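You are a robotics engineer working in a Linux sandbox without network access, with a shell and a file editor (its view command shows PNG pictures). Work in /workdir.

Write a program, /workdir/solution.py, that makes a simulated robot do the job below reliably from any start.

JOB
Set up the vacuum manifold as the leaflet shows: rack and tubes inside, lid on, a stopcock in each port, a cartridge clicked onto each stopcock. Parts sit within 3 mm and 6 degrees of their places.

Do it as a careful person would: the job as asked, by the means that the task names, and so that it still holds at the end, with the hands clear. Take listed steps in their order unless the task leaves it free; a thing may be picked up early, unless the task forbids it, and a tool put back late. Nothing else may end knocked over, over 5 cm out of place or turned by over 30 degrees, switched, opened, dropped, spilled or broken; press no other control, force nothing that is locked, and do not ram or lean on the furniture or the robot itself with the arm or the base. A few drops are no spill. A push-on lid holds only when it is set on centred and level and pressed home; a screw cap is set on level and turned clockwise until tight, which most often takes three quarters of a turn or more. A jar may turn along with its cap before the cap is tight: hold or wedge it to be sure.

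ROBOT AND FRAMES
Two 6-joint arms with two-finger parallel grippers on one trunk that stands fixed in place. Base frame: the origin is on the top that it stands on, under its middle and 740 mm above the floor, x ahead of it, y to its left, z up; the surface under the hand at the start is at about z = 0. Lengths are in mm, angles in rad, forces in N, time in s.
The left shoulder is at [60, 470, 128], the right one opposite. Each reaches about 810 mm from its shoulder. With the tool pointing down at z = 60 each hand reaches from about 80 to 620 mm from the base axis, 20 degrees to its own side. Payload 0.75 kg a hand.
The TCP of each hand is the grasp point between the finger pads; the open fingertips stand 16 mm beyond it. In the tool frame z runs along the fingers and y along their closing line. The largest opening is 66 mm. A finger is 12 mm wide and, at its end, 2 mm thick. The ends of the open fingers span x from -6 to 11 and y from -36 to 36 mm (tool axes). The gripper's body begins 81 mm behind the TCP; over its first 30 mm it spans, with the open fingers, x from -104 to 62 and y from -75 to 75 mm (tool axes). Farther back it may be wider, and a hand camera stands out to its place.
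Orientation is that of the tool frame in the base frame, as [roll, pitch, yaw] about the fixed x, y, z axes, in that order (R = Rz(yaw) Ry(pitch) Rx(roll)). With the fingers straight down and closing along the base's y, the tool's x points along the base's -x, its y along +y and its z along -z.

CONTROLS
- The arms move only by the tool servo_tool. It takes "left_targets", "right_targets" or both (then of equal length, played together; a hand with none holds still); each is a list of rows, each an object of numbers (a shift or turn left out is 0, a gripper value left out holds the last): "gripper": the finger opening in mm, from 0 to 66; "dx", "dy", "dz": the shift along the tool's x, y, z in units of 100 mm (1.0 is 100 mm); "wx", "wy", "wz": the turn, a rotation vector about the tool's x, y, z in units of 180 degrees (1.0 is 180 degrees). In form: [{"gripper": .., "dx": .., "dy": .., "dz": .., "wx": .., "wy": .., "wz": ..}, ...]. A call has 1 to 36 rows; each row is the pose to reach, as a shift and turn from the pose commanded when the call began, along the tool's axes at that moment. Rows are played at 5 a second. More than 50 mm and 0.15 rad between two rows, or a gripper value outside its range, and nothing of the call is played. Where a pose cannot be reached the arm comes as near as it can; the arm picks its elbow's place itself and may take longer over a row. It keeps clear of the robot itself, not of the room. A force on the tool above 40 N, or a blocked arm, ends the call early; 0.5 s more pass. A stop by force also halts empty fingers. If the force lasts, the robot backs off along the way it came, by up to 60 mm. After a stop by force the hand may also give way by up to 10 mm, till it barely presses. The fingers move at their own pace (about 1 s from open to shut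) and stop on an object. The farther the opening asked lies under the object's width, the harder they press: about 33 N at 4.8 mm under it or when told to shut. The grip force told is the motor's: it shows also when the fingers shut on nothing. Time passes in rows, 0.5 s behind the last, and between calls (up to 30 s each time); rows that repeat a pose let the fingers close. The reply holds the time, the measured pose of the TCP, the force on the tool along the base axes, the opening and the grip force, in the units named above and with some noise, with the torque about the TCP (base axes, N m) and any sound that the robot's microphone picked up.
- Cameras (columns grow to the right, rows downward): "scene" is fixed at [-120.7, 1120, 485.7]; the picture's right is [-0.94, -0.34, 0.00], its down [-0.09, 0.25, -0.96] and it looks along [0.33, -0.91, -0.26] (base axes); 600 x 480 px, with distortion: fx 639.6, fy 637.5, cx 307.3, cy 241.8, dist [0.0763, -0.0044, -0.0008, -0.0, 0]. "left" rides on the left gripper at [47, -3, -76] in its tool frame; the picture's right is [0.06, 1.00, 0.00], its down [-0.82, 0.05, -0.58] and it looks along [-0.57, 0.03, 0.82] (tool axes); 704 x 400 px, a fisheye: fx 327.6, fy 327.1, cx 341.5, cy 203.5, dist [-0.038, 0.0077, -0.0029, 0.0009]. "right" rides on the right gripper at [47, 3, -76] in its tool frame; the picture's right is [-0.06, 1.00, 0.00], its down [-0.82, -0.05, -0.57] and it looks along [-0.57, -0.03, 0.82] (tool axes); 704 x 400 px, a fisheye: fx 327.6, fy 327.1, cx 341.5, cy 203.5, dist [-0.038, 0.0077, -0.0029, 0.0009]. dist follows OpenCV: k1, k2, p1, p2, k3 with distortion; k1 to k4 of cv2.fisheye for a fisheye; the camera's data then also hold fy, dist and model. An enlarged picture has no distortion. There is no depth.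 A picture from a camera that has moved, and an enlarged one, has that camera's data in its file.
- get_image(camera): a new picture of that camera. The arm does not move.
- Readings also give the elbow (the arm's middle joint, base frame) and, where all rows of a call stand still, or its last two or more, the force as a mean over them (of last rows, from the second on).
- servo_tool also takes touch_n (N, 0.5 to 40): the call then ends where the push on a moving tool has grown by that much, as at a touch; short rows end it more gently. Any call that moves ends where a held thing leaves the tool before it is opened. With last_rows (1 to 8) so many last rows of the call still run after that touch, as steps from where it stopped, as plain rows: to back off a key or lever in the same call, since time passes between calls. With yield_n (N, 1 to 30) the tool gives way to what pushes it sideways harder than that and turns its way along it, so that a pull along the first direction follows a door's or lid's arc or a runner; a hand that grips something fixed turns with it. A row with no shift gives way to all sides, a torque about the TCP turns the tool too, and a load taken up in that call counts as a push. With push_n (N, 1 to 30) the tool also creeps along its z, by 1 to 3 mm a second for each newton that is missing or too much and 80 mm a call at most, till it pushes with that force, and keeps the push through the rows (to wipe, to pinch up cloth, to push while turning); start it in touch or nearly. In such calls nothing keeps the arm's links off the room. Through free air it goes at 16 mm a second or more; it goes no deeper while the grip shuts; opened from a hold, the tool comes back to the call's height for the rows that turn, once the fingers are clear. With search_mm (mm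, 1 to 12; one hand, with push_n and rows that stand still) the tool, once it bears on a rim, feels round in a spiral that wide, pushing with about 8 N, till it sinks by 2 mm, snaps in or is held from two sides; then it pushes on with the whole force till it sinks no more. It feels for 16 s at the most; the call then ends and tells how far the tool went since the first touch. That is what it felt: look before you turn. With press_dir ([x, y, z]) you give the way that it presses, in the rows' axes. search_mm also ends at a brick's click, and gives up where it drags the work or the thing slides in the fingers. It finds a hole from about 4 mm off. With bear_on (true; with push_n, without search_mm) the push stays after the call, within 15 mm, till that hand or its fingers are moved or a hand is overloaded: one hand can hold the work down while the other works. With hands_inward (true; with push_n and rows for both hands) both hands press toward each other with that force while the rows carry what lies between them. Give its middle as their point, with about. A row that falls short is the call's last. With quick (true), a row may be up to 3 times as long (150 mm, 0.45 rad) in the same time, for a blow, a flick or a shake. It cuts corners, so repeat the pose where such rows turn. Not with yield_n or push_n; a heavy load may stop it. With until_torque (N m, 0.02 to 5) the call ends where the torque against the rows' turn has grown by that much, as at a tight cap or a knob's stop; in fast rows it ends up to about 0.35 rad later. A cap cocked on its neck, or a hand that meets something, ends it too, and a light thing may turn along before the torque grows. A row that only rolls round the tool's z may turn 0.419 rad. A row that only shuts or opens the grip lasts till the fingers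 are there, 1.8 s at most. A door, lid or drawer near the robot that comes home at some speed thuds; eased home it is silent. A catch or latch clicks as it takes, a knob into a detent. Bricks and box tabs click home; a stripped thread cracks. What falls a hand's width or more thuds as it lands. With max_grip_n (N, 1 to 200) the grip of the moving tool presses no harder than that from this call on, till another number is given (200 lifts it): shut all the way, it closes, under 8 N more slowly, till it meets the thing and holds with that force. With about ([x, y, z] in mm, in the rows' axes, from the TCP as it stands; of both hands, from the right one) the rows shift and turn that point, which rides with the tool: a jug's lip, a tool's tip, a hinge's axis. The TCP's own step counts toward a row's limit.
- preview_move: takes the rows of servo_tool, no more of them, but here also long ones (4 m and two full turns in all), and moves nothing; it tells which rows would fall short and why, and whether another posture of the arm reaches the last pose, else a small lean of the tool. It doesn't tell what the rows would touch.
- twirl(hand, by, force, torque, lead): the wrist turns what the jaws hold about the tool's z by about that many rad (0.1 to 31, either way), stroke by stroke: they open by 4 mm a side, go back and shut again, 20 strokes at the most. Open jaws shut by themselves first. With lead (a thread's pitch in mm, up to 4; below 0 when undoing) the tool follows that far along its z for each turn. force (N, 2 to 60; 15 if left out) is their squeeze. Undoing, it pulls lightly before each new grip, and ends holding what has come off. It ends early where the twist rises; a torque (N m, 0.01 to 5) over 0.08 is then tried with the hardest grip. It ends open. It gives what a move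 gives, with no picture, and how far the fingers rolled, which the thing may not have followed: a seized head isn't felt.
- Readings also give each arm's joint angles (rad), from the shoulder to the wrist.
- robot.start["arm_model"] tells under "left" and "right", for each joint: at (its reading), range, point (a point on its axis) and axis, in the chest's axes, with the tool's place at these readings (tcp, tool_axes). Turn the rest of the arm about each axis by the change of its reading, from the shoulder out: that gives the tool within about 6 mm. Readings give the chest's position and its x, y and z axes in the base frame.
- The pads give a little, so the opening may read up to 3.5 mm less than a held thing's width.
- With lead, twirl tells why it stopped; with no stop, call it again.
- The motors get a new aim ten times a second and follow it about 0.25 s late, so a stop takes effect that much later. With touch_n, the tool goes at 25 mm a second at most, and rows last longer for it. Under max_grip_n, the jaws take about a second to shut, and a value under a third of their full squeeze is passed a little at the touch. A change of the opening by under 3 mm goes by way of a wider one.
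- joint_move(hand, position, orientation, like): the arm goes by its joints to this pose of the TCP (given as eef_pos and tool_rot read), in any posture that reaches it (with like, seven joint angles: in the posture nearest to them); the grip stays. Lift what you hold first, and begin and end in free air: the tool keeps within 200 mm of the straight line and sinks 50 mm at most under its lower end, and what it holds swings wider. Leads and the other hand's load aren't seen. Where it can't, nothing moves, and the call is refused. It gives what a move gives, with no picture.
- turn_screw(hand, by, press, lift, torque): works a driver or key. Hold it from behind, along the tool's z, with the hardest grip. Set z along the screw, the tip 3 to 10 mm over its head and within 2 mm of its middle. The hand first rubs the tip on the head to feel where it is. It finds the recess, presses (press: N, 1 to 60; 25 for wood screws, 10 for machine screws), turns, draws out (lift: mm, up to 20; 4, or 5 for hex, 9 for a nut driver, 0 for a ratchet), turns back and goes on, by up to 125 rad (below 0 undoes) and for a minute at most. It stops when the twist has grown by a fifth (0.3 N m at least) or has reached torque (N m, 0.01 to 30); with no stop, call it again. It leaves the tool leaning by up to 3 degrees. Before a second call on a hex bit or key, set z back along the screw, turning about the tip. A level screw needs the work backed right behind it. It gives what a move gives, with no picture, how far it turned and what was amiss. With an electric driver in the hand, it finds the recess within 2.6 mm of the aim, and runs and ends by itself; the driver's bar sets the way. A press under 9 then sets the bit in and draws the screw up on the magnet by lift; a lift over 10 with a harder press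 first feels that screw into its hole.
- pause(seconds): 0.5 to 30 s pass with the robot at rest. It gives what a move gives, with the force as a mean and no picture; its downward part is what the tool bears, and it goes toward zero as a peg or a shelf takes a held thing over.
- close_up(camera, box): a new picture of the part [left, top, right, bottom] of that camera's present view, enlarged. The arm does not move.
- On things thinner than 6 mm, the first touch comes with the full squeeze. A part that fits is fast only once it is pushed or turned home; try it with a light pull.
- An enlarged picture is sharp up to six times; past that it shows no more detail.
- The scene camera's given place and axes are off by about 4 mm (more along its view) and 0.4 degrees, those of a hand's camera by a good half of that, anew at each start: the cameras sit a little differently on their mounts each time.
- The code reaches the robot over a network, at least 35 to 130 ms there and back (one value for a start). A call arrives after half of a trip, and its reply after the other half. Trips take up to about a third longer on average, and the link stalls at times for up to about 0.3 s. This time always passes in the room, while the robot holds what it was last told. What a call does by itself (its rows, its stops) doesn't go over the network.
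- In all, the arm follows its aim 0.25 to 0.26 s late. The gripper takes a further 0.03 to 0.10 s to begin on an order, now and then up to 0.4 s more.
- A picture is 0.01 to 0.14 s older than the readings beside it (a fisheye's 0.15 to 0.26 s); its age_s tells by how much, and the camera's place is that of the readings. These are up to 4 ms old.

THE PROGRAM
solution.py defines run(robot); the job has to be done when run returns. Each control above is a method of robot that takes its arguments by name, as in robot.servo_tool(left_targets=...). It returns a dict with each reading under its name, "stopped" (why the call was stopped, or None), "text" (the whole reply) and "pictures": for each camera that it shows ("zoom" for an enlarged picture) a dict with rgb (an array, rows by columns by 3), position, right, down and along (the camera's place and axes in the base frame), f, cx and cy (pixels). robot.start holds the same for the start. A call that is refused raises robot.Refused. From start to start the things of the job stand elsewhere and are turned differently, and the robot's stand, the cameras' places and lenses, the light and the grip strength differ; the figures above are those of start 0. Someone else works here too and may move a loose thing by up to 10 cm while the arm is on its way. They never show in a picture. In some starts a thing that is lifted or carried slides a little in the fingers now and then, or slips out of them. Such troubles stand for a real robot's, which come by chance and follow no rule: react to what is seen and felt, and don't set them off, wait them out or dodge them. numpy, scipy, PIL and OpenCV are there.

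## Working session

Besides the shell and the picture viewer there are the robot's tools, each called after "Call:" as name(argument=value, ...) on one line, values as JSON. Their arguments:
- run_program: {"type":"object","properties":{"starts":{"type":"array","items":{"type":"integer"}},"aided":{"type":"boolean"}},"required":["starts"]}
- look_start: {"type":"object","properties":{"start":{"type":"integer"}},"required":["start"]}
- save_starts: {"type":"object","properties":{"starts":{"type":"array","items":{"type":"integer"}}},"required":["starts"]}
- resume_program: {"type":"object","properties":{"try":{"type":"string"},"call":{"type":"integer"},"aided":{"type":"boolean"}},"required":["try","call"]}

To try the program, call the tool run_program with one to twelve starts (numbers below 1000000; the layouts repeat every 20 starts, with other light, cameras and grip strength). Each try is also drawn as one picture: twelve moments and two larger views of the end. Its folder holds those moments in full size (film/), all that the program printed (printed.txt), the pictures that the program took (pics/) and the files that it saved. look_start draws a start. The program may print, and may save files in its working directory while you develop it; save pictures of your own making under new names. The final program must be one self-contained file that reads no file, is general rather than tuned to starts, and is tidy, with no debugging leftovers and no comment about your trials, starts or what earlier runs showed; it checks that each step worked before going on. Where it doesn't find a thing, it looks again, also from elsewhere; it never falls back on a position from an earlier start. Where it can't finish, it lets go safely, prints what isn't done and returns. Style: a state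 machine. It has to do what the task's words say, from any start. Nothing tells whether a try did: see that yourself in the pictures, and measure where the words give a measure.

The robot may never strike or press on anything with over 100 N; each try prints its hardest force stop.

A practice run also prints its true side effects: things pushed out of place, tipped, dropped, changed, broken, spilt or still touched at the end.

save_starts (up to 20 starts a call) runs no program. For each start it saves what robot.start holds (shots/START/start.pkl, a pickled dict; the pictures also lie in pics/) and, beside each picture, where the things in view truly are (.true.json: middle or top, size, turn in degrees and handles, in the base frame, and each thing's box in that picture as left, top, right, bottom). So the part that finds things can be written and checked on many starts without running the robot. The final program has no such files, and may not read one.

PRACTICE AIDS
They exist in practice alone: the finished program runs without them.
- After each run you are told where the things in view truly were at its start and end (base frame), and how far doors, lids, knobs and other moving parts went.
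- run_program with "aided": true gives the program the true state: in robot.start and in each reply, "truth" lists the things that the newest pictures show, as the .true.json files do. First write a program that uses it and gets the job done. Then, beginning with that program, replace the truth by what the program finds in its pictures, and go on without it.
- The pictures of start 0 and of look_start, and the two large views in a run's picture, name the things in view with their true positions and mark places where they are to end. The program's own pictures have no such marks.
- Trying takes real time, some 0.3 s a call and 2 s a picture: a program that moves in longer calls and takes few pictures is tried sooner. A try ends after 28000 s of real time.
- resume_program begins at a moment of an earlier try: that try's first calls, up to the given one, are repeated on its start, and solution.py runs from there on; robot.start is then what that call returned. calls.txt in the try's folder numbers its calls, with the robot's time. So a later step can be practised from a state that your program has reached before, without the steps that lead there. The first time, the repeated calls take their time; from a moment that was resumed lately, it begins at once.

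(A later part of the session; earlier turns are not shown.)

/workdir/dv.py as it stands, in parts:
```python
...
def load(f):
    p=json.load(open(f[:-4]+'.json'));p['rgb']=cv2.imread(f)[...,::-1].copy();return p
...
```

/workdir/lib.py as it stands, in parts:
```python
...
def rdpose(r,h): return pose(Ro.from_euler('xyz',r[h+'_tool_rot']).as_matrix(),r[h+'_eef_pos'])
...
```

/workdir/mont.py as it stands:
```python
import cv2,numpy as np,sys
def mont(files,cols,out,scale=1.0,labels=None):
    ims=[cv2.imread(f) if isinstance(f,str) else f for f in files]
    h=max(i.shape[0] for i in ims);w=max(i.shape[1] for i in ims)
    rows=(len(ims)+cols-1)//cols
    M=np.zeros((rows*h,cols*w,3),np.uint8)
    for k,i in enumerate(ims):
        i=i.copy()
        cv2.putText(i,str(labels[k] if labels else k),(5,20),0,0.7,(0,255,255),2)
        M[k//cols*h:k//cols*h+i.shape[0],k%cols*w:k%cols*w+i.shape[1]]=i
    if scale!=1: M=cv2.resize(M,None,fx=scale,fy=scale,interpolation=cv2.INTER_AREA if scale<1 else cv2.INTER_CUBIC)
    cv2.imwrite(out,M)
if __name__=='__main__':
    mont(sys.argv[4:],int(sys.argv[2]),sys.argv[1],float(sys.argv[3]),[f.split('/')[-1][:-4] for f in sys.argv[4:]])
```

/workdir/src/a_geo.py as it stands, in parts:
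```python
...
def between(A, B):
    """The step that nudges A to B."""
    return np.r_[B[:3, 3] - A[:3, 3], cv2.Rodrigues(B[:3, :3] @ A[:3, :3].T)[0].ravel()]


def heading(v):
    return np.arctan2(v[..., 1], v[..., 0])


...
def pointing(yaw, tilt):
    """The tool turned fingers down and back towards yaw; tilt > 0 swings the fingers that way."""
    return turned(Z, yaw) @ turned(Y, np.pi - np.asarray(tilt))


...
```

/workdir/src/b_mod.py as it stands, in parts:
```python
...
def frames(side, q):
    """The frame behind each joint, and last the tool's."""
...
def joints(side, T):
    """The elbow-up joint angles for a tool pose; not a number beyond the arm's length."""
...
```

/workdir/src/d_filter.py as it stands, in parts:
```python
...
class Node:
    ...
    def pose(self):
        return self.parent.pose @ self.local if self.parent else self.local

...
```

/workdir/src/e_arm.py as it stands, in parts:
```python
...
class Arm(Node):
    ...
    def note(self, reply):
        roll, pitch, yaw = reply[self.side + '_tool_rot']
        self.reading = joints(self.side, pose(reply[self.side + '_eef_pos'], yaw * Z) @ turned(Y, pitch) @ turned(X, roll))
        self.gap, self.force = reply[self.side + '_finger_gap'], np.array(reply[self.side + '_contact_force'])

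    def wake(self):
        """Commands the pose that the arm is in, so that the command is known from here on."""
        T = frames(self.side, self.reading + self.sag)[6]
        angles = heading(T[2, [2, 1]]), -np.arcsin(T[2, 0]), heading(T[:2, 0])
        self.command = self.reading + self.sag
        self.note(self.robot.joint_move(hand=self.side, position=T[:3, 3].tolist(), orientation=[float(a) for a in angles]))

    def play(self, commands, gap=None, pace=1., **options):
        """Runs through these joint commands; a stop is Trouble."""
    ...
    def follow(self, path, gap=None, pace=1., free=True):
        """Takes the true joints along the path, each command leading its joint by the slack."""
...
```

Call:
run_program(starts=[40,42,44,46,48,52,55,58])

```text
start 40: the program ran to its end; ended at 120 s after 61 calls; force stops 0; side effects: none; picture: runs/011_start40/film.png
truly, at the start (base frame, mm): vacuum tank middle [281.0, 13.0, 61.0], turned -87.0 degrees; collection rack middle [174.0, 279.0, 52.0], turned -93.0 degrees; collection tube middle [293.0, 335.0, 49.0], turned -93.0 degrees; collection tube middle [289.0, 273.0, 49.0], turned -93.0 degrees; collection tube middle [286.0, 211.0, 49.0], turned -93.0 degrees; collection tube middle [377.0, 330.0, 49.0], turned -93.0 degrees; collection tube middle [374.0, 268.0, 49.0], turned -93.0 degrees; collection tube middle [371.0, 206.0, 49.0], turned -93.0 degrees; manifold lid middle [195.0, -280.0, 24.0], turned -90.0 degrees; stopcock middle [430.0, 72.0, 19.0], turned -172.0 degrees; stopcock middle [405.0, -465.0, 19.0], turned -166.0 degrees; stopcock middle [454.0, -10.0, 19.0], turned 162.0 degrees; stopcock middle [568.0, -374.0, 19.0], turned -7.0 degrees;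 stopcock middle [191.0, -94.0, 19.0], turned 79.0 degrees; stopcock middle [445.0, -149.0, 19.0], turned -94.0 degrees; extraction cartridge middle [49.0, -107.0, 9.0], turned -32.0 degrees
truly, at the end (base frame, mm): vacuum tank middle [281.0, 13.0, 61.0], turned -87.0 degrees; collection rack middle [174.0, 279.0, 52.0], turned -93.0 degrees; collection tube middle [293.0, 335.0, 49.0], turned -93.0 degrees; collection tube middle [289.0, 273.0, 49.0], turned -93.0 degrees; collection tube middle [286.0, 211.0, 49.0], turned -93.0 degrees; collection tube middle [377.0, 330.0, 49.0], turned -93.0 degrees; collection tube middle [374.0, 268.0, 49.0], turned -93.0 degrees; collection tube middle [371.0, 206.0, 49.0], turned -93.0 degrees; manifold lid middle [195.0, -280.0, 24.0], turned -90.0 degrees; stopcock middle [430.0, 72.0, 19.0], turned -172.0 degrees; stopcock middle [405.0, -465.0, 19.0], turned -166.0 degrees; stopcock middle [454.0, -10.0, 19.0], turned 162.0 degrees; stopcock middle [568.0, -374.0, 19.0], turned -7.0 degrees; stopcock middle [191.0, -94.0, 19.0], turned 79.0 degrees; stopcock middle [445.0, -149.0, 19.0], turned -94.0 degrees; extraction cartridge middle [49.0, -107.0, 9.0], turned -32.0 degrees
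no route
real 51.49318838119507
[6.1  3.27 2.13 2.65 1.94]
[2.67 0.46 0.16 1.32 1.02]
[2.56 1.75 2.4  1.91 1.65]
[1.92 1.13 0.88 0.64 1.37]
[1.39 1.12 1.58 1.5  2.62]
[0.71 1.12 1.17 0.9  1.85]
[3.04 1.57 1.76 1.81 1.31]
[1.79 1.1  1.57 1.52 1.88]

start 42: the program ran to its end; ended at 120 s after 61 calls; force stops 0; side effects: none; picture: runs/011_start42/film.png
truly, at the start (base frame, mm): vacuum tank middle [190.0, -66.0, 61.0], turned -174.0 degrees; collection rack middle [250.0, 270.0, 52.0], turned -90.0 degrees; collection tube middle [365.0, 332.0, 49.0], turned -90.0 degrees; collection tube middle [365.0, 270.0, 49.0], turned -90.0 degrees; collection tube middle [365.0, 208.0, 49.0], turned -90.0 degrees; collection tube middle [450.0, 332.0, 49.0], turned -90.0 degrees; collection tube middle [450.0, 270.0, 49.0], turned -90.0 degrees; collection tube middle [450.0, 208.0, 49.0], turned -90.0 degrees; manifold lid middle [245.0, -280.0, 24.0], turned -90.0 degrees; stopcock middle [482.0, -42.0, 19.0], turned 29.0 degrees; stopcock middle [420.0, -31.0, 19.0], turned 145.0 degrees; stopcock middle [137.0, -303.0, 5.0], turned -85.0 degrees; stopcock middle [131.0, -284.0, 19.0], turned 72.0 degrees; stopcock middle [332.0, -249.0, 23.0], turned -17.0 degrees; stopcock middle [447.0, -467.0, 19.0], turned 55.0 degrees; extraction cartridge middle [416.0, 39.0, 9.0], turned -5.0 degrees
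truly, at the end (base frame, mm): vacuum tank middle [190.0, -66.0, 61.0], turned -174.0 degrees; collection rack middle [250.0, 270.0, 52.0], turned -90.0 degrees; collection tube middle [365.0, 332.0, 49.0], turned -90.0 degrees; collection tube middle [365.0, 270.0, 49.0], turned -90.0 degrees; collection tube middle [365.0, 208.0, 49.0], turned -90.0 degrees; collection tube middle [450.0, 332.0, 49.0], turned -90.0 degrees; collection tube middle [450.0, 270.0, 49.0], turned -90.0 degrees; collection tube middle [450.0, 208.0, 49.0], turned -90.0 degrees; manifold lid middle [245.0, -280.0, 24.0], turned -90.0 degrees; stopcock middle [482.0, -42.0, 19.0], turned 29.0 degrees; stopcock middle [420.0, -31.0, 19.0], turned 145.0 degrees; stopcock middle [137.0, -303.0, 5.0], turned -85.0 degrees; stopcock middle [131.0, -284.0, 19.0], turned 72.0 degrees; stopcock middle [332.0, -249.0, 23.0], turned -17.0 degrees; stopcock middle [447.0, -467.0, 19.0], turned 55.0 degrees; extraction cartridge middle [416.0, 39.0, 9.0], turned -5.0 degrees
no route
real 52.21721816062927
[5.7  2.74 2.78 1.15 2.26]
[2.38 1.24 1.92 1.43 1.06]
[2.67 2.24 2.07 0.8  1.97]
[1.72 1.5  1.63 1.57 1.21]
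[1.33 2.67 2.38 1.68 0.55]
[2.8  0.76 0.77 2.53 1.87]
[1.61 1.49 1.11 1.38 1.32]
[1.07 0.69 0.8  1.12 1.77]

start 44: the program ran to its end; ended at 126 s after 62 calls; force stops 0; side effects: none; picture: runs/011_start44/film.png
truly, at the start (base frame, mm): vacuum tank middle [333.0, 7.0, 61.0], turned -173.0 degrees; collection rack middle [181.0, 258.0, 52.0], turned -96.0 degrees; collection tube middle [302.0, 307.0, 49.0], turned -96.0 degrees; collection tube middle [295.0, 245.0, 49.0], turned -96.0 degrees; collection tube middle [288.0, 184.0, 49.0], turned -96.0 degrees; collection tube middle [386.0, 297.0, 49.0], turned -96.0 degrees; collection tube middle [380.0, 236.0, 49.0], turned -96.0 degrees; collection tube middle [373.0, 174.0, 49.0], turned -96.0 degrees; manifold lid middle [245.0, -280.0, 24.0], turned -90.0 degrees; stopcock middle [120.0, -135.0, 19.0], turned -70.0 degrees; stopcock middle [531.0, -397.0, 12.0], turned 85.0 degrees; stopcock middle [412.0, -96.0, 19.0], turned -167.0 degrees; stopcock middle [487.0, -26.0, 19.0], turned -56.0 degrees; stopcock middle [406.0, -301.0, 23.0], turned -155.0 degrees; stopcock middle [322.0, -156.0, 19.0], turned -49.0 degrees; extraction cartridge middle [405.0, -242.0, 12.0], turned -23.0 degrees
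truly, at the end (base frame, mm): vacuum tank middle [333.0, 7.0, 61.0], turned -173.0 degrees; collection rack middle [181.0, 258.0, 52.0], turned -96.0 degrees; collection tube middle [302.0, 307.0, 49.0], turned -96.0 degrees; collection tube middle [295.0, 245.0, 49.0], turned -96.0 degrees; collection tube middle [288.0, 184.0, 49.0], turned -96.0 degrees; collection tube middle [386.0, 297.0, 49.0], turned -96.0 degrees; collection tube middle [380.0, 236.0, 49.0], turned -96.0 degrees; collection tube middle [373.0, 174.0, 49.0], turned -96.0 degrees; manifold lid middle [245.0, -280.0, 24.0], turned -90.0 degrees; stopcock middle [120.0, -135.0, 19.0], turned -70.0 degrees; stopcock middle [531.0, -397.0, 12.0], turned 85.0 degrees; stopcock middle [412.0, -96.0, 19.0], turned -167.0 degrees; stopcock middle [487.0, -26.0, 19.0], turned -56.0 degrees; stopcock middle [406.0, -301.0, 23.0], turned -155.0 degrees; stopcock middle [322.0, -156.0, 19.0], turned -49.0 degrees; extraction cartridge middle [405.0, -242.0, 12.0], turned -23.0 degrees
no route
real 53.550278186798096
[6.67 5.04 1.66 1.32 0.8 ]
[2.05 0.68 1.26 0.56 0.69]
[2.75 0.68 0.53 1.4  1.14]
[2.53 0.35 0.77 0.73 1.44]
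[1.91 1.31 0.67 0.31 0.56]
[2.74 2.25 2.83 1.14 1.61]
[3.77 1.15 1.25 2.19 1.01]
[2.97 1.58 0.09 0.27 1.36]

start 46: the program ran to its end; ended at 125 s after 61 calls; force stops 0; side effects: none; picture: runs/011_start46/film.png
truly, at the start (base frame, mm): vacuum tank middle [484.0, -46.0, 61.0], turned 101.0 degrees; collection rack middle [302.0, 215.0, 52.0], turned -89.0 degrees; collection tube middle [416.0, 278.0, 49.0], turned -89.0 degrees; collection tube middle [417.0, 216.0, 49.0], turned -89.0 degrees; collection tube middle [418.0, 154.0, 49.0], turned -89.0 degrees; collection tube middle [501.0, 279.0, 49.0], turned -89.0 degrees; collection tube middle [502.0, 217.0, 49.0], turned -89.0 degrees; collection tube middle [503.0, 155.0, 49.0], turned -89.0 degrees; manifold lid middle [328.0, -335.0, 24.0], turned 93.0 degrees; stopcock middle [361.0, -151.0, 19.0], turned -26.0 degrees; stopcock middle [226.0, -312.0, 19.0], turned 136.0 degrees; stopcock middle [467.0, -519.0, 19.0], turned 177.0 degrees; stopcock middle [195.0, -265.0, 19.0], turned -150.0 degrees; stopcock middle [502.0, -538.0, 19.0], turned 3.0 degrees; stopcock middle [563.0, -460.0, 19.0], turned -105.0 degrees; extraction cartridge middle [322.0, -122.0, 9.0], turned -176.0 degrees
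truly, at the end (base frame, mm): vacuum tank middle [484.0, -46.0, 61.0], turned 101.0 degrees; collection rack middle [302.0, 215.0, 52.0], turned -89.0 degrees; collection tube middle [416.0, 278.0, 49.0], turned -89.0 degrees; collection tube middle [417.0, 216.0, 49.0], turned -89.0 degrees; collection tube middle [418.0, 154.0, 49.0], turned -89.0 degrees; collection tube middle [501.0, 279.0, 49.0], turned -89.0 degrees; collection tube middle [502.0, 217.0, 49.0], turned -89.0 degrees; collection tube middle [503.0, 155.0, 49.0], turned -89.0 degrees; manifold lid middle [328.0, -335.0, 24.0], turned 93.0 degrees; stopcock middle [361.0, -151.0, 19.0], turned -26.0 degrees; stopcock middle [226.0, -312.0, 19.0], turned 136.0 degrees; stopcock middle [467.0, -519.0, 19.0], turned 177.0 degrees; stopcock middle [195.0, -265.0, 19.0], turned -150.0 degrees; stopcock middle [502.0, -538.0, 19.0], turned 3.0 degrees; stopcock middle [563.0, -460.0, 19.0], turned -105.0 degrees; extraction cartridge middle [322.0, -122.0, 9.0], turned -176.0 degrees
no route
real 50.79254198074341
[5.   3.99 0.67 2.1  2.4 ]
[0.99 2.44 1.19 0.83 3.26]
[2.59 2.11 1.47 2.13 2.19]
[2.3  1.74 2.21 1.47 0.72]
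[2.54 1.73 1.56 2.79 1.07]
[2.9  1.3  3.98 2.44 3.26]
[2.31 1.39 0.34 1.23 1.05]
[1.16 2.08 2.57 1.61 1.13]

start 48: the program ran to its end; ended at 127 s after 62 calls; force stops 0; side effects: none; picture: runs/011_start48/film.png
truly, at the start (base frame, mm): vacuum tank middle [417.0, -35.0, 61.0], turned -18.0 degrees; collection rack middle [277.0, 233.0, 52.0], turned -96.0 degrees; collection tube middle [398.0, 284.0, 49.0], turned -96.0 degrees; collection tube middle [392.0, 222.0, 49.0], turned -96.0 degrees; collection tube middle [386.0, 160.0, 49.0], turned -96.0 degrees; collection tube middle [482.0, 275.0, 49.0], turned -96.0 degrees; collection tube middle [476.0, 214.0, 49.0], turned -96.0 degrees; collection tube middle [470.0, 152.0, 49.0], turned -96.0 degrees; manifold lid middle [295.0, -330.0, 24.0], turned -90.0 degrees; stopcock middle [456.0, -411.0, 9.0], turned 107.0 degrees; stopcock middle [166.0, -278.0, 19.0], turned -64.0 degrees; stopcock middle [315.0, -181.0, 19.0], turned 62.0 degrees; stopcock middle [247.0, 52.0, 19.0], turned 129.0 degrees; stopcock middle [376.0, -199.0, 19.0], turned 40.0 degrees; stopcock middle [474.0, -317.0, 23.0], turned -100.0 degrees; extraction cartridge middle [539.0, -324.0, 12.0], turned 180.0 degrees
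truly, at the end (base frame, mm): vacuum tank middle [417.0, -35.0, 61.0], turned -18.0 degrees; collection rack middle [277.0, 233.0, 52.0], turned -96.0 degrees; collection tube middle [398.0, 284.0, 49.0], turned -96.0 degrees; collection tube middle [392.0, 222.0, 49.0], turned -96.0 degrees; collection tube middle [386.0, 160.0, 49.0], turned -96.0 degrees; collection tube middle [482.0, 275.0, 49.0], turned -96.0 degrees; collection tube middle [476.0, 214.0, 49.0], turned -96.0 degrees; collection tube middle [470.0, 152.0, 49.0], turned -96.0 degrees; manifold lid middle [295.0, -330.0, 24.0], turned -90.0 degrees; stopcock middle [456.0, -411.0, 9.0], turned 107.0 degrees; stopcock middle [166.0, -278.0, 19.0], turned -64.0 degrees; stopcock middle [315.0, -181.0, 19.0], turned 62.0 degrees; stopcock middle [247.0, 52.0, 19.0], turned 129.0 degrees; stopcock middle [376.0, -199.0, 19.0], turned 40.0 degrees; stopcock middle [474.0, -317.0, 23.0], turned -100.0 degrees; extraction cartridge middle [539.0, -324.0, 12.0], turned 180.0 degrees
no route
real 53.332273960113525
[5.38 4.57 2.9  2.81 1.83]
[1.53 1.24 2.15 2.46 2.52]
[3.59 1.83 2.64 1.49 1.72]
[2.3  1.04 0.74 1.05 0.87]
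[2.06 2.11 1.04 2.05 1.02]
[2.3  0.74 0.65 1.41 1.39]
[2.5  0.89 1.24 1.58 1.98]
[1.55 2.1  0.38 1.45 2.14]

start 52: the program ran to its end; ended at 123 s after 62 calls; force stops 0; side effects: none; picture: runs/011_start52/film.png
truly, at the start (base frame, mm): vacuum tank middle [290.0, -43.0, 61.0], turned 16.0 degrees; collection rack middle [181.0, 186.0, 52.0], turned -85.0 degrees; collection tube middle [289.0, 259.0, 49.0], turned -85.0 degrees; collection tube middle [295.0, 197.0, 49.0], turned -85.0 degrees; collection tube middle [301.0, 136.0, 49.0], turned -85.0 degrees; collection tube middle [374.0, 267.0, 49.0], turned -85.0 degrees; collection tube middle [380.0, 205.0, 49.0], turned -85.0 degrees; collection tube middle [386.0, 144.0, 49.0], turned -85.0 degrees; manifold lid middle [245.0, -330.0, 24.0], turned -90.0 degrees; stopcock middle [561.0, -531.0, 19.0], turned 140.0 degrees; stopcock middle [518.0, -344.0, 19.0], turned 115.0 degrees; stopcock middle [395.0, -164.0, 19.0], turned -117.0 degrees; stopcock middle [403.0, -411.0, 23.0], turned -147.0 degrees; stopcock middle [97.0, -283.0, 19.0], turned 34.0 degrees; stopcock middle [256.0, -502.0, 19.0], turned 48.0 degrees; extraction cartridge middle [316.0, -323.0, 13.0], turned 11.0 degrees
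truly, at the end (base frame, mm): vacuum tank middle [290.0, -43.0, 61.0], turned 16.0 degrees; collection rack middle [181.0, 186.0, 52.0], turned -85.0 degrees; collection tube middle [289.0, 259.0, 49.0], turned -85.0 degrees; collection tube middle [295.0, 197.0, 49.0], turned -85.0 degrees; collection tube middle [301.0, 136.0, 49.0], turned -85.0 degrees; collection tube middle [374.0, 267.0, 49.0], turned -85.0 degrees; collection tube middle [380.0, 205.0, 49.0], turned -85.0 degrees; collection tube middle [386.0, 144.0, 49.0], turned -85.0 degrees; manifold lid middle [245.0, -330.0, 24.0], turned -90.0 degrees; stopcock middle [561.0, -531.0, 19.0], turned 140.0 degrees; stopcock middle [518.0, -344.0, 19.0], turned 115.0 degrees; stopcock middle [395.0, -164.0, 19.0], turned -117.0 degrees; stopcock middle [403.0, -411.0, 23.0], turned -147.0 degrees; stopcock middle [97.0, -283.0, 19.0], turned 34.0 degrees; stopcock middle [256.0, -502.0, 19.0], turned 48.0 degrees; extraction cartridge middle [316.0, -323.0, 13.0], turned 11.0 degrees
no route
real 52.731839179992676
[7.05 4.12 3.6  3.23 1.91]
[3.05 1.46 2.23 2.11 1.12]
[1.3  1.01 0.54 1.43 2.11]
[1.63 1.42 1.66 1.93 1.41]
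[1.08 0.78 1.14 1.14 1.91]
[0.74 1.33 1.59 0.82 1.14]
[2.63 1.19 2.93 1.68 1.17]
[1.91 2.26 1.29 1.43 0.69]

start 55: the program ran to its end; ended at 127 s after 62 calls; force stops 0; side effects: none; picture: runs/011_start55/film.png
truly, at the start (base frame, mm): vacuum tank middle [253.0, -54.0, 61.0], turned -176.0 degrees; collection rack middle [243.0, 207.0, 52.0], turned 97.0 degrees; collection tube middle [359.0, 275.0, 49.0], turned -93.0 degrees; collection tube middle [355.0, 213.0, 49.0], turned -93.0 degrees; collection tube middle [352.0, 151.0, 49.0], turned -93.0 degrees; collection tube middle [444.0, 270.0, 49.0], turned -93.0 degrees; collection tube middle [440.0, 208.0, 49.0], turned -93.0 degrees; collection tube middle [436.0, 146.0, 49.0], turned -93.0 degrees; manifold lid middle [278.0, -313.0, 24.0], turned -90.0 degrees; stopcock middle [530.0, -542.0, 19.0], turned 160.0 degrees; stopcock middle [365.0, -379.0, 23.0], turned 17.0 degrees; stopcock middle [474.0, -252.0, 23.0], turned 171.0 degrees; stopcock middle [406.0, -56.0, 19.0], turned -87.0 degrees; stopcock middle [669.0, -334.0, 19.0], turned -140.0 degrees; stopcock middle [488.0, -508.0, 19.0], turned -18.0 degrees; extraction cartridge middle [476.0, -41.0, 9.0], turned 19.0 degrees
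truly, at the end (base frame, mm): vacuum tank middle [253.0, -54.0, 61.0], turned -176.0 degrees; collection rack middle [243.0, 207.0, 52.0], turned 97.0 degrees; collection tube middle [359.0, 275.0, 49.0], turned -93.0 degrees; collection tube middle [355.0, 213.0, 49.0], turned -93.0 degrees; collection tube middle [352.0, 151.0, 49.0], turned -93.0 degrees; collection tube middle [444.0, 270.0, 49.0], turned -93.0 degrees; collection tube middle [440.0, 208.0, 49.0], turned -93.0 degrees; collection tube middle [436.0, 146.0, 49.0], turned -93.0 degrees; manifold lid middle [278.0, -313.0, 24.0], turned -90.0 degrees; stopcock middle [530.0, -542.0, 19.0], turned 160.0 degrees; stopcock middle [365.0, -379.0, 23.0], turned 17.0 degrees; stopcock middle [474.0, -252.0, 23.0], turned 171.0 degrees; stopcock middle [406.0, -56.0, 19.0], turned -87.0 degrees; stopcock middle [669.0, -334.0, 19.0], turned -140.0 degrees; stopcock middle [488.0, -508.0, 19.0], turned -18.0 degrees; extraction cartridge middle [476.0, -41.0, 9.0], turned 19.0 degrees
no route
real 52.678431034088135
[4.93 3.45 2.45 0.8  1.33]
[1.48 1.05 1.25 1.68 1.3 ]
[1.73 1.71 0.71 0.54 0.75]
[2.61 0.76 0.98 1.22 0.51]
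[1.49 0.61 0.63 0.69 1.89]
[2.86 2.08 1.12 1.82 1.07]
[2.7  1.12 2.35 3.   2.81]
[2.16 2.77 1.44 2.01 1.27]

start 58: the program ran to its end; ended at 126 s after 62 calls; force stops 0; side effects: none; picture: runs/011_start58/film.png
truly, at the start (base frame, mm): vacuum tank middle [182.0, 6.0, 61.0], turned -109.0 degrees; collection rack middle [178.0, 280.0, 52.0], turned -78.0 degrees; collection tube middle [265.0, 332.0, 49.0], turned -90.0 degrees; collection tube middle [265.0, 270.0, 49.0], turned -90.0 degrees; collection tube middle [265.0, 208.0, 49.0], turned -90.0 degrees; collection tube middle [350.0, 332.0, 49.0], turned -90.0 degrees; collection tube middle [350.0, 270.0, 49.0], turned -90.0 degrees; collection tube middle [350.0, 208.0, 49.0], turned -90.0 degrees; manifold lid middle [145.0, -280.0, 24.0], turned -90.0 degrees; stopcock middle [556.0, -276.0, 19.0], turned 0.0 degrees; stopcock middle [327.0, -25.0, 19.0], turned 116.0 degrees; stopcock middle [324.0, 60.0, 19.0], turned -133.0 degrees; stopcock middle [347.0, -523.0, 19.0], turned 67.0 degrees; stopcock middle [395.0, -249.0, 23.0], turned 76.0 degrees; stopcock middle [7.0, -294.0, 19.0], turned -145.0 degrees; extraction cartridge middle [290.0, -358.0, 12.0], turned 177.0 degrees
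truly, at the end (base frame, mm): vacuum tank middle [182.0, 6.0, 61.0], turned -109.0 degrees; collection rack middle [178.0, 280.0, 52.0], turned -78.0 degrees; collection tube middle [265.0, 332.0, 49.0], turned -90.0 degrees; collection tube middle [265.0, 270.0, 49.0], turned -90.0 degrees; collection tube middle [265.0, 208.0, 49.0], turned -90.0 degrees; collection tube middle [350.0, 332.0, 49.0], turned -90.0 degrees; collection tube middle [350.0, 270.0, 49.0], turned -90.0 degrees; collection tube middle [350.0, 208.0, 49.0], turned -90.0 degrees; manifold lid middle [145.0, -280.0, 24.0], turned -90.0 degrees; stopcock middle [556.0, -276.0, 19.0], turned 0.0 degrees; stopcock middle [327.0, -25.0, 19.0], turned 116.0 degrees; stopcock middle [324.0, 60.0, 19.0], turned -133.0 degrees; stopcock middle [347.0, -523.0, 19.0], turned 67.0 degrees; stopcock middle [395.0, -249.0, 23.0], turned 76.0 degrees; stopcock middle [7.0, -294.0, 19.0], turned -145.0 degrees; extraction cartridge middle [290.0, -358.0, 12.0], turned 177.0 degrees
no route
real 51.86699295043945
[5.03 3.88 2.42 0.78 1.08]
[1.65 1.48 1.45 1.27 1.28]
[1.35 2.25 0.96 2.67 0.77]
[1.73 1.79 0.56 0.71 1.06]
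[0.73 1.69 2.06 1.39 2.25]
[2.48 0.89 1.6  1.54 0.98]
[1.56 1.27 0.89 1.41 1.88]
[3.21 2.98 1.04 1.14 1.17]
```

```bash
cd /workdir; cat > t1.py <<'EOF'
from dv import *
np.set_printoptions(precision=1)
A=[]
for s in (40,42,44,46,48,52,55,58):
    L=pickle.load(open(f'runs/011_start{s}/log.pkl','rb'))
    S=[l for l in L if l['kind'] in('settle','down')]
    if s==46:
        for l in S[:30]: print(l['kind'][0],l['err']*1e3,l['sag']*1e3,l['e'][:3],l['e'][3:]*1e3)
    A.append(np.array([l['err'] for l in S]).reshape(-1,5,6))
A=np.concatenate(A)*1e3
print(A.std(0))
for j in range(6):
    x=A[:,:3,j].ravel();y=A[:,1:4,j].ravel();print(j,np.corrcoef(x,y)[0,1].round(2),(y*np.sign(x)).mean().round(2),np.abs(x).mean().round(2))
print(np.corrcoef(A[:,1:4].reshape(-1,6).T))
EOF
python3 t1.py
```

```text
s [-8.6  9.3  4.9 10.  -5.1 -8.7] [-0.  -9.2 -7.4  6.4 -2.6 -2.1] [-1.1  0.7  4.8] [ -5.2 -12.4   0.6]
s [-0.2  7.8  2.7  5.5 -6.4 -1.1] [  0.1 -13.9  -8.9   3.1   1.2  -1.4] [-0.8 -1.5  3.6] [-3.3 -6.  -0.4]
s [-1.2 -2.   1.2 -0.7 -1.8 -2.5] [  0.7 -12.7  -9.7   3.5   2.3   0.1] [-0.2  0.5 -0.4] [-0.5  2.7 -1.4]
s [ 0.4  1.   2.5  7.4  1.2 -0.5] [  0.4 -13.3 -11.2  -0.9   1.6   0.4] [ 1.3 -1.2  1.1] [-4.6 -7.5 -0.4]
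d [ 0.6 -2.9  8.3 -2.3 -1.2  1.4] [  0.1 -11.6 -16.2   0.5   2.2  -0.5] [1.6 1.  1.4] [ 3.9 -2.9  0.6]
s [-3.2 -5.4  2.4  2.5 -2.4 -1. ] [  2.   -8.3 -17.6  -1.    3.7   0.1] [ 0.4  0.5 -0.8] [-4.2  4.4  2.3]
s [-3.8 -0.2 -6.4 -1.7  3.8 -3.3] [  4.3  -8.2 -13.8   0.    1.4   2.1] [-0.9  1.1 -2. ] [0.8 3.5 0.3]
s [ 0.2 -0.2  3.7  1.1 -1.1 -0.2] [  4.2  -8.2 -16.   -0.7   2.1   2.2] [ 0.6 -0.1  1. ] [-0.3 -2.6 -0.3]
s [ 0.9 -0.2 -2.4  0.1  3.1  1.1] [  3.9  -8.1 -14.6  -0.7   0.2   1.9] [ 0.3 -0.2 -0.8] [ 0.  -0.6 -0.1]
d [  1.4   0.5 -10.2  -1.3   3.8   2.2] [ 3.1 -8.2 -8.5 -0.6 -2.   0.5] [-1.2 -0.6 -3. ] [-0.9  5.8  0.5]
s [ 8.  -3.7  3.6 -2.1 -0.2  1.9] [ -1.8  -6.  -10.6   0.6  -1.9  -0.6] [ 2.5 -0.6 -0. ] [ 1.1  1.4 -6.1]
s [ 6.3  3.7 -1.2 -1.3  0.2  0.8] [-5.6 -8.2 -9.9  1.4 -2.  -1.1] [ 1.  -1.6  0.9] [ 2.8 -1.  -5.5]
s [-2.2  4.4 -0.6  1.   4.1  1. ] [ -4.3 -10.8  -9.5   0.9  -3.4  -1.7] [-0.3  0.5  1.4] [ 5.1 -6.3  2.7]
s [-2.4 -2.1  6.4 -3.1 -2.9  1.1] [ -2.8  -9.5 -13.4   2.7  -1.6  -2.4] [-0.5  1.6  1.4] [3.1 1.1 3.9]
d [-1.3  3.4 -7.9  1.1  1.5  1.6] [ -2.  -11.5  -8.7   2.1  -2.5  -3.3] [-1.3 -1.  -1.4] [-3.   1.   2.8]
s [ 2.2 -9.1  0.9 -0.6  3.1  0.9] [-3.4 -6.1 -9.2  2.4 -4.4 -3.9] [ 1.5  0.2 -1.7] [-1.5  5.  -1.1]
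s [-2.9  0.3 -1.1  0.3 -6.9 -5.8] [-1.6 -6.3 -8.6  2.2 -0.2 -0.4] [-1.7 -0.1 -0.3] [-2.9  6.8 -3.3]
s [-3.3 -3.9  6.1  3.9  1.3 -6.4] [  0.3  -3.9 -12.2  -0.1  -1.    3.5] [1.8 0.7 1.1] [-1.8 -4.9 -2.8]
s [-2.6  4.9 -3.   2.  -2.3 -0.5] [  1.9  -6.9 -10.4  -1.3   0.4   3.8] [-1.4 -0.4  0.2] [-2.  -0.4  2. ]
d [-0.9 -1.2 -0.2 -1.5  1.9 -2.5] [  2.4  -6.6 -10.3  -0.4  -0.7   5.3] [ 0.2  0.6 -0.3] [ 1.8 -0.  -1.7]
s [ 6.6  7.2 -5.9 -2.5 -3.  13.5] [ -1.5 -10.9  -6.8   1.1   1.1  -2.8] [-2.  -1.6  0. ] [-1.4 -3.   6.6]
s [ 2.4 -2.8  1.3 -3.5  5.1  1.2] [-3.  -9.2 -7.6  3.2 -2.  -3.5] [ 1.7 -0.1  0.1] [ 3.4 -3.5 -3.1]
s [-3.3  2.9  1.2  2.2 -3.6 -5.7] [ -1.  -11.   -8.3   1.9   0.2  -0.1] [-1.1  0.6  0.9] [-0.6  1.2 -0.6]
s [-3.  -9.2  2.1  0.8  3.5 -4. ] [ 0.8 -5.4 -9.5  1.4 -1.9  2.3] [ 1.9  0.8 -1.9] [ 0.2  5.2 -1.8]
d [-3.2  2.8 -0.   1.8  0.3 -0.7] [ 2.7 -7.1 -9.5  0.3 -2.1  2.7] [-0.5  0.6  0.7] [-1.4 -3.   2.6]
s [ 9.3  3.8 -4.3 -4.1  2.3 12.3] [-2.8 -9.4 -6.9  2.8 -3.5 -4.7] [ 0.8 -2.8  0.3] [ 4.7 -0.6  3. ]
s [-0.4  4.2 -3.8  2.8  0.   4.7] [ -2.6 -11.9  -4.7   1.1  -3.5  -7.5] [-0.8 -0.9  0.5] [-2.2 -2.1  5. ]
s [-0.8  2.8  9.1 -0.  -2.6 -5.6] [ -2.1 -13.6 -10.2   1.1  -3.4  -4.1] [0.7 0.7 3.9] [ 4.2 -7.9 -4.6]
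s [-0.8  2.4 -4.4  0.3 -6.5 -5.5] [ -1.6 -15.   -7.5   1.1   0.5  -0.8] [-2.2 -0.9 -0.4] [-4.3  7.8 -4.2]
d [-0.4  0.4  9.  -0.3 -1.3 -1. ] [ -1.4 -15.2 -12.9   1.3   1.3  -0.2] [1.3 0.9 2.9] [ 4.  -6.9 -0.5]
[[5.2 7.2 4.4 4.3 3.6 6. ]
 [3.  3.8 3.2 3.2 3.4 3.4]
 [2.3 3.3 3.7 2.5 2.5 3.2]
 [2.  3.  3.6 2.8 2.8 3.1]
 [2.2 3.4 3.5 2.3 2.8 3.4]]
0 0.52 0.99 2.67
1 0.11 -0.37 4.0
2 -0.48 -2.27 2.94
3 0.03 -0.51 2.66
4 -0.17 -0.82 2.64
5 0.36 0.95 3.43
[[ 1.   0.1 -0.1 -0.4 -0.1  0.7]
 [ 0.1  1.  -0.4  0.1 -0.1  0.1]
 [-0.1 -0.4  1.   0.1 -0.1 -0.1]
 [-0.4  0.1  0.1  1.   0.1 -0.3]
 [-0.1 -0.1 -0.1  0.1  1.  -0.1]
 [ 0.7  0.1 -0.1 -0.3 -0.1  1. ]]
```

```bash
cd /workdir; cat runs/008_start1/solution.py | tail -32; cat > t1.py <<'EOF'
from dv import *
np.set_printoptions(precision=1)
L=pickle.load(open('runs/008_start1/log.pkl','rb'));h='right';p=None
for l in L[:62]:
    T=lib.rdpose(l,h);q=joints(h,T);qc=joints(h,l['cmd'][h])
    if p is not None: print(l['n'],'dc',(qc-p[1])*1e3,'dq',(q-p[0])*1e3,'e',(qc-q)*1e3)
    p=q,qc
EOF
python3 t1.py | tr -s ' '
```

```text
from lib import *
def run(robot):
    d=Dev(robot)
    t=time.time()
    try: go(d)
    finally: d.save(); print('real',time.time()-t)
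def both(d,Ts,hold=1,**k):
    kw={};n=1
    for h in SH:
        D=inv(d.cmd[h])@Ts[h];n=max(n,int(max(np.linalg.norm(D[:3,3])/35,np.linalg.norm(logR(D[:3,:3]))/0.12))+1)
    ts=list(np.arange(1,n+1)/n)+[1]*hold
    for h in SH:
        D=inv(d.cmd[h])@Ts[h];w=logR(D[:3,:3])
        kw[h+'_targets']=[dict(zip(('dx','dy','dz','wx','wy','wz'),map(float,np.r_[D[:3,3]*t/100,w*t/np.pi]))) for t in ts]
        d.cmd[h]=Ts[h].copy()
    r=d.r.servo_tool(**kw)
    if r['stopped']: print('STOP',r['stopped'])
    d.rec(r,hand='both',**k)
def go(d):
    for h,s in (('left',1),('right',-1)):
        T=pose(down(0),[330,s*400,250])
        r=d.r.joint_move(hand=h,position=T[:3,3].tolist(),orientation=Ro.from_matrix(T[:3,:3]).as_euler('xyz').tolist());d.cmd[h]=T;d.rec(r)
        print(r['text'][:400])
    for k,(p,yaw,tilt) in enumerate([([330,400,250],0,0),([250,400,200],-.3,0),([450,300,180],-.3,0.2),([400,200,260],-.8,0.9),([300,170,200],-.3,0),([480,200,220],-1.2,.5),([560,400,200],0,0.1),([350,250,330],-0.2,0.8)]):
        Ts={'left':pose(down(yaw,tilt),p),'right':pose(down(-yaw,tilt),np.array(p)*[1,-1,1])}
        Q={h:ik(h,Ts[h]) for h in SH}
        if any(q is None for q in Q.values()): print('no ik',k);continue
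        both(d,Ts,k=k,a=None)
        seq=[.04,.02,0,-.01,-.02,-.04,-.02,0,0.004,0.004] if k else [.04,.03,.025,.02,.015,.01,.005,0,-.005,-.01,-.02,-.04,-.035,-.03,-.025,-.02,-.015,-.01,-.005,0,.002,.004,.006,.008,.008,.008]
        sg=np.array([1,1,-1,1,1,1]) if k%2 else np.array([1,1,1,1,-1,1])
        for a in seq: both(d,{h:fk(h,Q[h]+a*sg) for h in SH},k=k,a=a,sg=sg)
    d.rec(d.r.pause(seconds=5),hand='both',k=k,a=a,sg=sg)
2 dc [-392.1 -159.3 407.5 0. -265.7 -391.6] dq [-386.6 -142.1 407. -0.4 -263.8 -385.4] e [ -5.2 -17.1 0.3 1. -1. -6.7]
3 dc [0. 0. 0. 0. 0. 0.] dq [-1.2 -0.7 1.7 1.1 -0.3 -4.4] e [ -4. -16.4 -1.4 -0.1 -0.8 -2.4]
4 dc [ 40. 40. 40. 40. -40. 40.] dq [ 32.7 25.5 43.5 34.9 -41.6 31. ] e [ 3.2 -1.9 -4.9 5. 0.8 6.6]
5 dc [-10. -10. -10. -10. 10. -10.] dq [-2.9 0.2 0.2 -5.7 5.5 -2.9] e [ -3.9 -12.1 -15.1 0.7 5.3 -0.5]
6 dc [-5. -5. -5. -5. 5. -5.] dq [-7.8 -0.2 -0.1 -0.6 10.9 -7.6] e [ -1.1 -16.9 -20. -3.7 -0.6 2.2]
7 dc [-5. -5. -5. -5. 5. -5.] dq [-2.2 -6.3 -5.3 -6.7 3.1 -2.2] e [ -3.9 -15.6 -19.7 -2. 1.2 -0.7]
8 dc [-5. -5. -5. -5. 5. -5.] dq [-8.1 -4.4 -7.7 -3.2 5.8 -8. ] e [ -0.8 -16.2 -17. -3.8 0.5 2.3]
9 dc [-5. -5. -5. -5. 5. -5.] dq [-4.6 -3.9 -1.7 -3.2 2.4 -4.7] e [ -1.2 -17.3 -20.3 -5.6 3.1 2. ]
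10 dc [-5. -5. -5. -5. 5. -5.] dq [ -3.7 -10.7 -2.4 -6. 3.4 -3.8] e [ -2.5 -11.6 -22.9 -4.6 4.8 0.8]
11 dc [-5. -5. -5. -5. 5. -5.] dq [ -3.5 -0.5 -6.9 -13.5 7.8 -4.1] e [ -4. -16.2 -20.9 3.9 2. -0.1]
12 dc [-5. -5. -5. -5. 5. -5.] dq [-4. -3.5 -5.7 -0.7 7.3 -6.1] e [ -5. -17.7 -20.2 -0.4 -0.3 1. ]
13 dc [-5. -5. -5. -5. 5. -5.] dq [-7.1 -7.6 -4. -3.5 2.2 -1. ] e [ -2.9 -15. -21.2 -1.9 2.5 -2.9]
14 dc [-10. -10. -10. -10. 10. -10.] dq [-14.4 -7.3 -13.7 -4.4 12.5 -15.7] e [ 1.5 -17.8 -17.5 -7.5 0. 2.8]
15 dc [-20. -20. -20. -20. 20. -20.] dq [-16.6 -24.4 -19.4 -25.7 21.4 -19.3] e [ -2. -13.3 -18.1 -1.8 -1.4 2.1]
16 dc [ 5. 5. 5. 5. -5. 5.] dq [-0.8 -1. -0.1 1.1 -3.2 0.5] e [ 3.8 -7.3 -13.1 2. -3.2 6.6]
17 dc [ 5. 5. 5. 5. -5. 5.] dq [ 5.4 1.4 -1.3 5.2 -4.1 4.7] e [ 3.5 -3.7 -6.7 1.8 -4.1 6.9]
18 dc [ 5. 5. 5. 5. -5. 5.] dq [ 5.3 4. 0.3 4.6 -6.2 6.9] e [ 3.2 -2.7 -2.1 2.3 -2.9 5. ]
19 dc [ 5. 5. 5. 5. -5. 5.] dq [ 6.5 2. 5.1 2.8 -7.7 8.1] e [ 1.7 0.3 -2.2 4.5 -0.2 1.9]
20 dc [ 5. 5. 5. 5. -5. 5.] dq [ 3.5 8.3 5.9 9.3 -5. 6.3] e [ 3.2 -3. -3.1 0.1 -0.2 0.6]
21 dc [ 5. 5. 5. 5. -5. 5.] dq [ 7.8 3.8 5.2 0.2 -7.9 7.9] e [ 0.4 -1.8 -3.3 4.9 2.7 -2.3]
22 dc [ 5. 5. 5. 5. -5. 5.] dq [ 2. 6.9 2.9 9.5 -0.8 2.6] e [ 3.4 -3.7 -1.2 0.4 -1.5 0.1]
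23 dc [ 5. 5. 5. 5. -5. 5.] dq [ 9.6 1. 9.8 0. -10.7 7.6] e [-1.2 0.3 -6. 5.4 4.2 -2.5]
24 dc [ 2. 2. 2. 2. -2. 2.] dq [-0.3 8.4 -0.8 7.9 2.8 0.1] e [ 1.1 -6. -3.2 -0.5 -0.5 -0.6]
25 dc [ 2. 2. 2. 2. -2. 2.] dq [ 0.8 -0.2 2.6 0. -2.3 0.8] e [ 2.3 -3.8 -3.8 1.5 -0.2 0.6]
26 dc [ 2. 2. 2. 2. -2. 2.] dq [ 3.9 0.6 -0.2 -0.2 -1.3 3.9] e [ 0.4 -2.4 -1.5 3.7 -0.8 -1.3]
27 dc [ 2. 2. 2. 2. -2. 2.] dq [-0.1 1.2 2.9 3.8 -6.1 0. ] e [ 2.6 -1.6 -2.4 1.9 3.3 0.7]
28 dc [0. 0. 0. 0. 0. 0.] dq [ 0.4 -0.3 0.9 0. -0.7 0.4] e [ 2.1 -1.3 -3.4 1.9 3.9 0.3]
29 dc [0. 0. 0. 0. 0. 0.] dq [-0.3 0.9 -0.5 0.5 1.5 -0.2] e [ 2.4 -2.2 -2.8 1.4 2.4 0.5]
30 dc [ 91.3 -263. 363.5 -8. -108.5 -208.7] dq [ 87.5 -254.2 365.9 -5.4 -110.4 -213. ] e [ 6.2 -11. -5.2 -1.2 4.3 4.9]
31 dc [ 40. 40. -40. 40. 40. 40.] dq [ 42.3 30.6 -26.7 35.5 40.1 39.3] e [ 3.9 -1.7 -18.5 3.3 4.2 5.6]
32 dc [-20. -20. 20. -20. -20. -20.] dq [-15.1 -5.4 -1.3 -14.2 -10.8 -15. ] e [ -0.9 -16.2 2.8 -2.5 -5. 0.5]
33 dc [-20. -20. 20. -20. -20. -20.] dq [-20.4 -23.4 21.8 -22.2 -22.9 -19.6] e [ -0.5 -12.9 1. -0.3 -2.2 0.1]
34 dc [-10. -10. 10. -10. -10. -10.] dq [-7.4 -7. 7.1 -6.6 -6.8 -7. ] e [ -3.1 -15.8 3.9 -3.7 -5.4 -2.9]
35 dc [-10. -10. 10. -10. -10. -10.] dq [-14.1 -15.6 12.3 -7.7 -13.5 -13.4] e [ 1.1 -10.2 1.6 -6.1 -1.9 0.6]
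36 dc [-20. -20. 20. -20. -20. -20.] dq [-18.9 -19.4 21.8 -23.1 -22.4 -19.2] e [ -0. -10.8 -0.2 -2.9 0.5 -0.2]
37 dc [ 20. 20. -20. 20. 20. 20.] dq [13.5 8.4 -1.4 16.3 19.1 14.4] e [ 6.5 0.8 -18.8 0.8 1.4 5.3]
38 dc [ 20. 20. -20. 20. 20. 20.] dq [ 24.6 23.7 -19.5 16.3 21.5 23.1] e [ 1.9 -2.9 -19.3 4.5 -0.1 2.2]
39 dc [ 4. 4. -4. 4. 4. 4.] dq [ 3.8 2.9 -3. 2.1 -0. 3.7] e [ 2. -1.8 -20.3 6.4 3.9 2.5]
40 dc [0. 0. 0. 0. 0. 0.] dq [ 0.2 0. -0.7 -0. -0.3 1.2] e [ 1.9 -1.8 -19.6 6.4 4.2 1.4]
41 dc [ 65.5 615. -526.5 -29.8 -290.9 71.9] dq [ 63.5 617.6 -530.4 -23.3 -277.5 73.2] e [ 3.8 -4.4 -15.7 -0.1 -9.2 0. ]
42 dc [ 40. 40. 40. 40. -40. 40.] dq [ 41.4 38.7 23.6 38.6 -39.2 36.1] e [ 2.4 -3. 0.7 1.3 -10. 3.9]
43 dc [-20. -20. -20. -20. 20. -20.] dq [-12.3 0.2 -1.4 -16.5 12.2 -8.9] e [ -5.3 -23.3 -17.9 -2.2 -2.2 -7.2]
44 dc [-20. -20. -20. -20. 20. -20.] dq [-22.1 -13.8 -26.4 -19.4 26.9 -27.7] e [ -3.2 -29.4 -11.5 -2.8 -9.1 0.5]
45 dc [-10. -10. -10. -10. 10. -10.] dq [ -9.9 -14.8 -1.9 -9.7 -0.5 -8.8] e [ -3.3 -24.7 -19.6 -3.1 1.4 -0.7]
46 dc [-10. -10. -10. -10. 10. -10.] dq [ -7.5 -10.8 -7.6 -11.9 9.4 -6. ] e [ -5.7 -23.9 -22.1 -1.2 2. -4.7]
47 dc [-20. -20. -20. -20. 20. -20.] dq [-21.6 -16.2 -25.7 -18.1 24.7 -22. ] e [ -4.1 -27.7 -16.4 -3. -2.7 -2.7]
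48 dc [ 20. 20. 20. 20. -20. 20.] dq [ 14.8 -2.2 7.3 13.9 -24.8 15. ] e [ 1.2 -5.6 -3.7 3.1 2.1 2.3]
49 dc [ 20. 20. 20. 20. -20. 20.] dq [ 17.4 18.7 20. 25.4 -16. 14.5] e [ 3.8 -4.2 -3.7 -2.3 -1.9 7.8]
50 dc [ 4. 4. 4. 4. -4. 4.] dq [ 4.7 5.4 3.6 -0.8 -7.9 9.1] e [ 3. -5.6 -3.3 2.5 2. 2.8]
51 dc [0. 0. 0. 0. 0. 0.] dq [ 0.3 -0.7 2.2 -0.1 -1.6 0.4] e [ 2.7 -5. -5.5 2.6 3.5 2.4]
52 dc [ 172.8 -353.4 360.6 332.4 -681.6 -527.8] dq [ 172.9 -342.6 358.1 319.2 -669.9 -505.9] e [ 2.5 -15.8 -2.9 15.7 -8.1 -19.5]
53 dc [ 40. 40. -40. 40. 40. 40.] dq [ 41.8 26.2 -23.9 41.7 37.2 27.8] e [ 0.7 -2. -19. 14. -5.3 -7.3]
54 dc [-20. -20. 20. -20. -20. -20.] dq [-13.8 -2.9 3.5 -7.9 -17.8 -18.6] e [ -5.5 -19.1 -2.5 1.9 -7.5 -8.7]
55 dc [-20. -20. 20. -20. -20. -20.] dq [-23.9 -21.5 23.2 -15.2 -24.5 -32.2] e [ -1.6 -17.6 -5.7 -2.9 -3. 3.5]
56 dc [-10. -10. 10. -10. -10. -10.] dq [ -9.1 -6.6 3.6 -12. -4.8 -2.7] e [ -2.5 -20.9 0.7 -1. -8.2 -3.8]
57 dc [-10. -10. 10. -10. -10. -10.] dq [-11.4 -11.1 12.9 -6.3 -9.6 -16.5] e [ -1.2 -19.9 -2.2 -4.6 -8.6 2.7]
58 dc [-20. -20. 20. -20. -20. -20.] dq [-22.1 -21.2 22.7 -12.3 -21.5 -31.8] e [ 0.9 -18.7 -4.9 -12.4 -7.1 14.5]
59 dc [ 20. 20. -20. 20. 20. 20.] dq [15. 1.9 -1.1 10.8 18.5 28.3] e [ 5.9 -0.5 -23.8 -3.2 -5.6 6.2]
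60 dc [ 20. 20. -20. 20. 20. 20.] dq [ 23.9 19.8 -19.1 16.8 16. 23.9] e [ 2. -0.3 -24.7 0. -1.6 2.3]
61 dc [ 4. 4. -4. 4. 4. 4.] dq [ 1.3 5.1 -2.9 7.4 0.3 -0.7] e [ 4.7 -1.4 -25.7 -3.3 2.1 7. ]
62 dc [0. 0. 0. 0. 0. 0.] dq [ 1.5 0. -1. -6.2 -0.2 6.4] e [ 3.2 -1.4 -24.7 2.8 2.3 0.6]
```

```bash
cd /workdir; cat > solution.py <<'EOF'
import sys; sys.path.insert(0,'/workdir')
from dv import *
class W: pass
def run(robot):
    w=W();w.P=np.zeros((0,0));w.nodes=[];w.things=[];w.blind=0
    a=Arm(w,robot,'right');a.wake();log=[]
    q=joints('right',pose((350,-330,220))@pointing(.4,0));a.follow([q]);sg=np.ones(6)
    def rec(k): log.append((k,a.command.copy(),a.reading.copy(),a.force))
    def ab(k,steps,n=10,**o):
        for i in range(n):
            a.play([q-.06*sg]);a.play([q+s*sg for s in steps],**o);rec(k)
    ab('plain',[0])
    ab('hold',[0]*6)
    ab('taper',[-.02,-.01,-.005,-.002,-.001,-.0005,-.0002,-.0001,0])
    ab('touch',[0],touch_n=30)
    for i in range(10):
        a.play([q-.06*sg]);T=frames('right',q)[6];ang=heading(T[2,[2,1]]),-np.arcsin(T[2,0]),heading(T[:2,0])
        a.note(robot.joint_move(hand='right',position=T[:3,3].tolist(),orientation=[float(x) for x in ang]));a.command=q;rec('jm')
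    for st in (.00002,.0001,.0005,.0015):
        a.play([q-.06*sg]);a.play([q]);rec(f's{st}')
        for i in range(1,13): a.play([q+i*st*sg]);rec(f's{st}')
    a.play([q-.06*sg]);a.play([q]);rec('zero')
    for i in range(10): a.play([q]);rec('zero')
    pickle.dump(log,open('log.pkl','wb'))
EOF
cat > t1.py <<'EOF'
from dv import *
np.set_printoptions(precision=1)
L=pickle.load(open(sys.argv[1]+'/log.pkl','rb'))
for k in dict.fromkeys(l[0] for l in L):
    S=[l for l in L if l[0]==k];e=np.array([l[1]-l[2] for l in S])*1e3
    c=np.array([between(frames('right',l[1])[6],frames('right',l[2])[6]) for l in S])*[1,1,1,1e3,1e3,1e3]
    print(k,e.mean(0),e.std(0),'cart',c.std(0))
    if k[0] in 'sz': print((np.diff([l[2] for l in S],axis=0)*1e3).T)
EOF
```

```text
(no output)
```

Call:
run_program(starts=[41])

```text
start 41: the program ran to its end; ended at 200 s after 170 calls; force stops 0; side effects: none; picture: runs/012_start41/film.png
truly, at the start (base frame, mm): vacuum tank middle [334.0, -5.0, 61.0], turned -87.0 degrees; collection rack middle [155.0, 2.0, 48.0], turned -78.0 degrees; collection tube middle [363.0, 332.0, 49.0], turned -89.0 degrees; collection tube middle [364.0, 270.0, 49.0], turned -89.0 degrees; collection tube middle [365.0, 208.0, 49.0], turned -89.0 degrees; collection tube middle [448.0, 333.0, 49.0], turned -89.0 degrees; collection tube middle [449.0, 271.0, 49.0], turned -89.0 degrees; collection tube middle [450.0, 209.0, 49.0], turned -89.0 degrees; manifold lid middle [245.0, -280.0, 24.0], turned -90.0 degrees; stopcock middle [451.0, 46.0, 19.0], turned -142.0 degrees; stopcock middle [76.0, -149.0, 19.0], turned 59.0 degrees; stopcock middle [447.0, -127.0, 19.0], turned 83.0 degrees; stopcock middle [241.0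, -36.0, 19.0], turned 27.0 degrees; stopcock middle [321.0, -284.0, 23.0], turned 68.0 degrees; stopcock middle [485.0, -334.0, 23.0], turned -62.0 degrees; extraction cartridge middle [446.0, 109.0, 9.0], turned -85.0 degrees
truly, at the end (base frame, mm): vacuum tank middle [334.0, -5.0, 61.0], turned -87.0 degrees; collection rack middle [155.0, 2.0, 48.0], turned -78.0 degrees; collection tube middle [363.0, 332.0, 49.0], turned -89.0 degrees; collection tube middle [364.0, 270.0, 49.0], turned -89.0 degrees; collection tube middle [365.0, 208.0, 49.0], turned -89.0 degrees; collection tube middle [448.0, 333.0, 49.0], turned -89.0 degrees; collection tube middle [449.0, 271.0, 49.0], turned -89.0 degrees; collection tube middle [450.0, 209.0, 49.0], turned -89.0 degrees; manifold lid middle [245.0, -280.0, 24.0], turned -90.0 degrees; stopcock middle [451.0, 46.0, 19.0], turned -142.0 degrees; stopcock middle [76.0, -149.0, 19.0], turned 59.0 degrees; stopcock middle [447.0, -127.0, 19.0], turned 83.0 degrees; stopcock middle [241.0, -36.0, 19.0], turned 27.0 degrees; stopcock middle [321.0, -284.0, 23.0], turned 68.0 degrees; stopcock middle [485.0, -334.0, 23.0], turned -62.0 degrees; extraction cartridge middle [446.0, 109.0, 9.0], turned -85.0 degrees
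```

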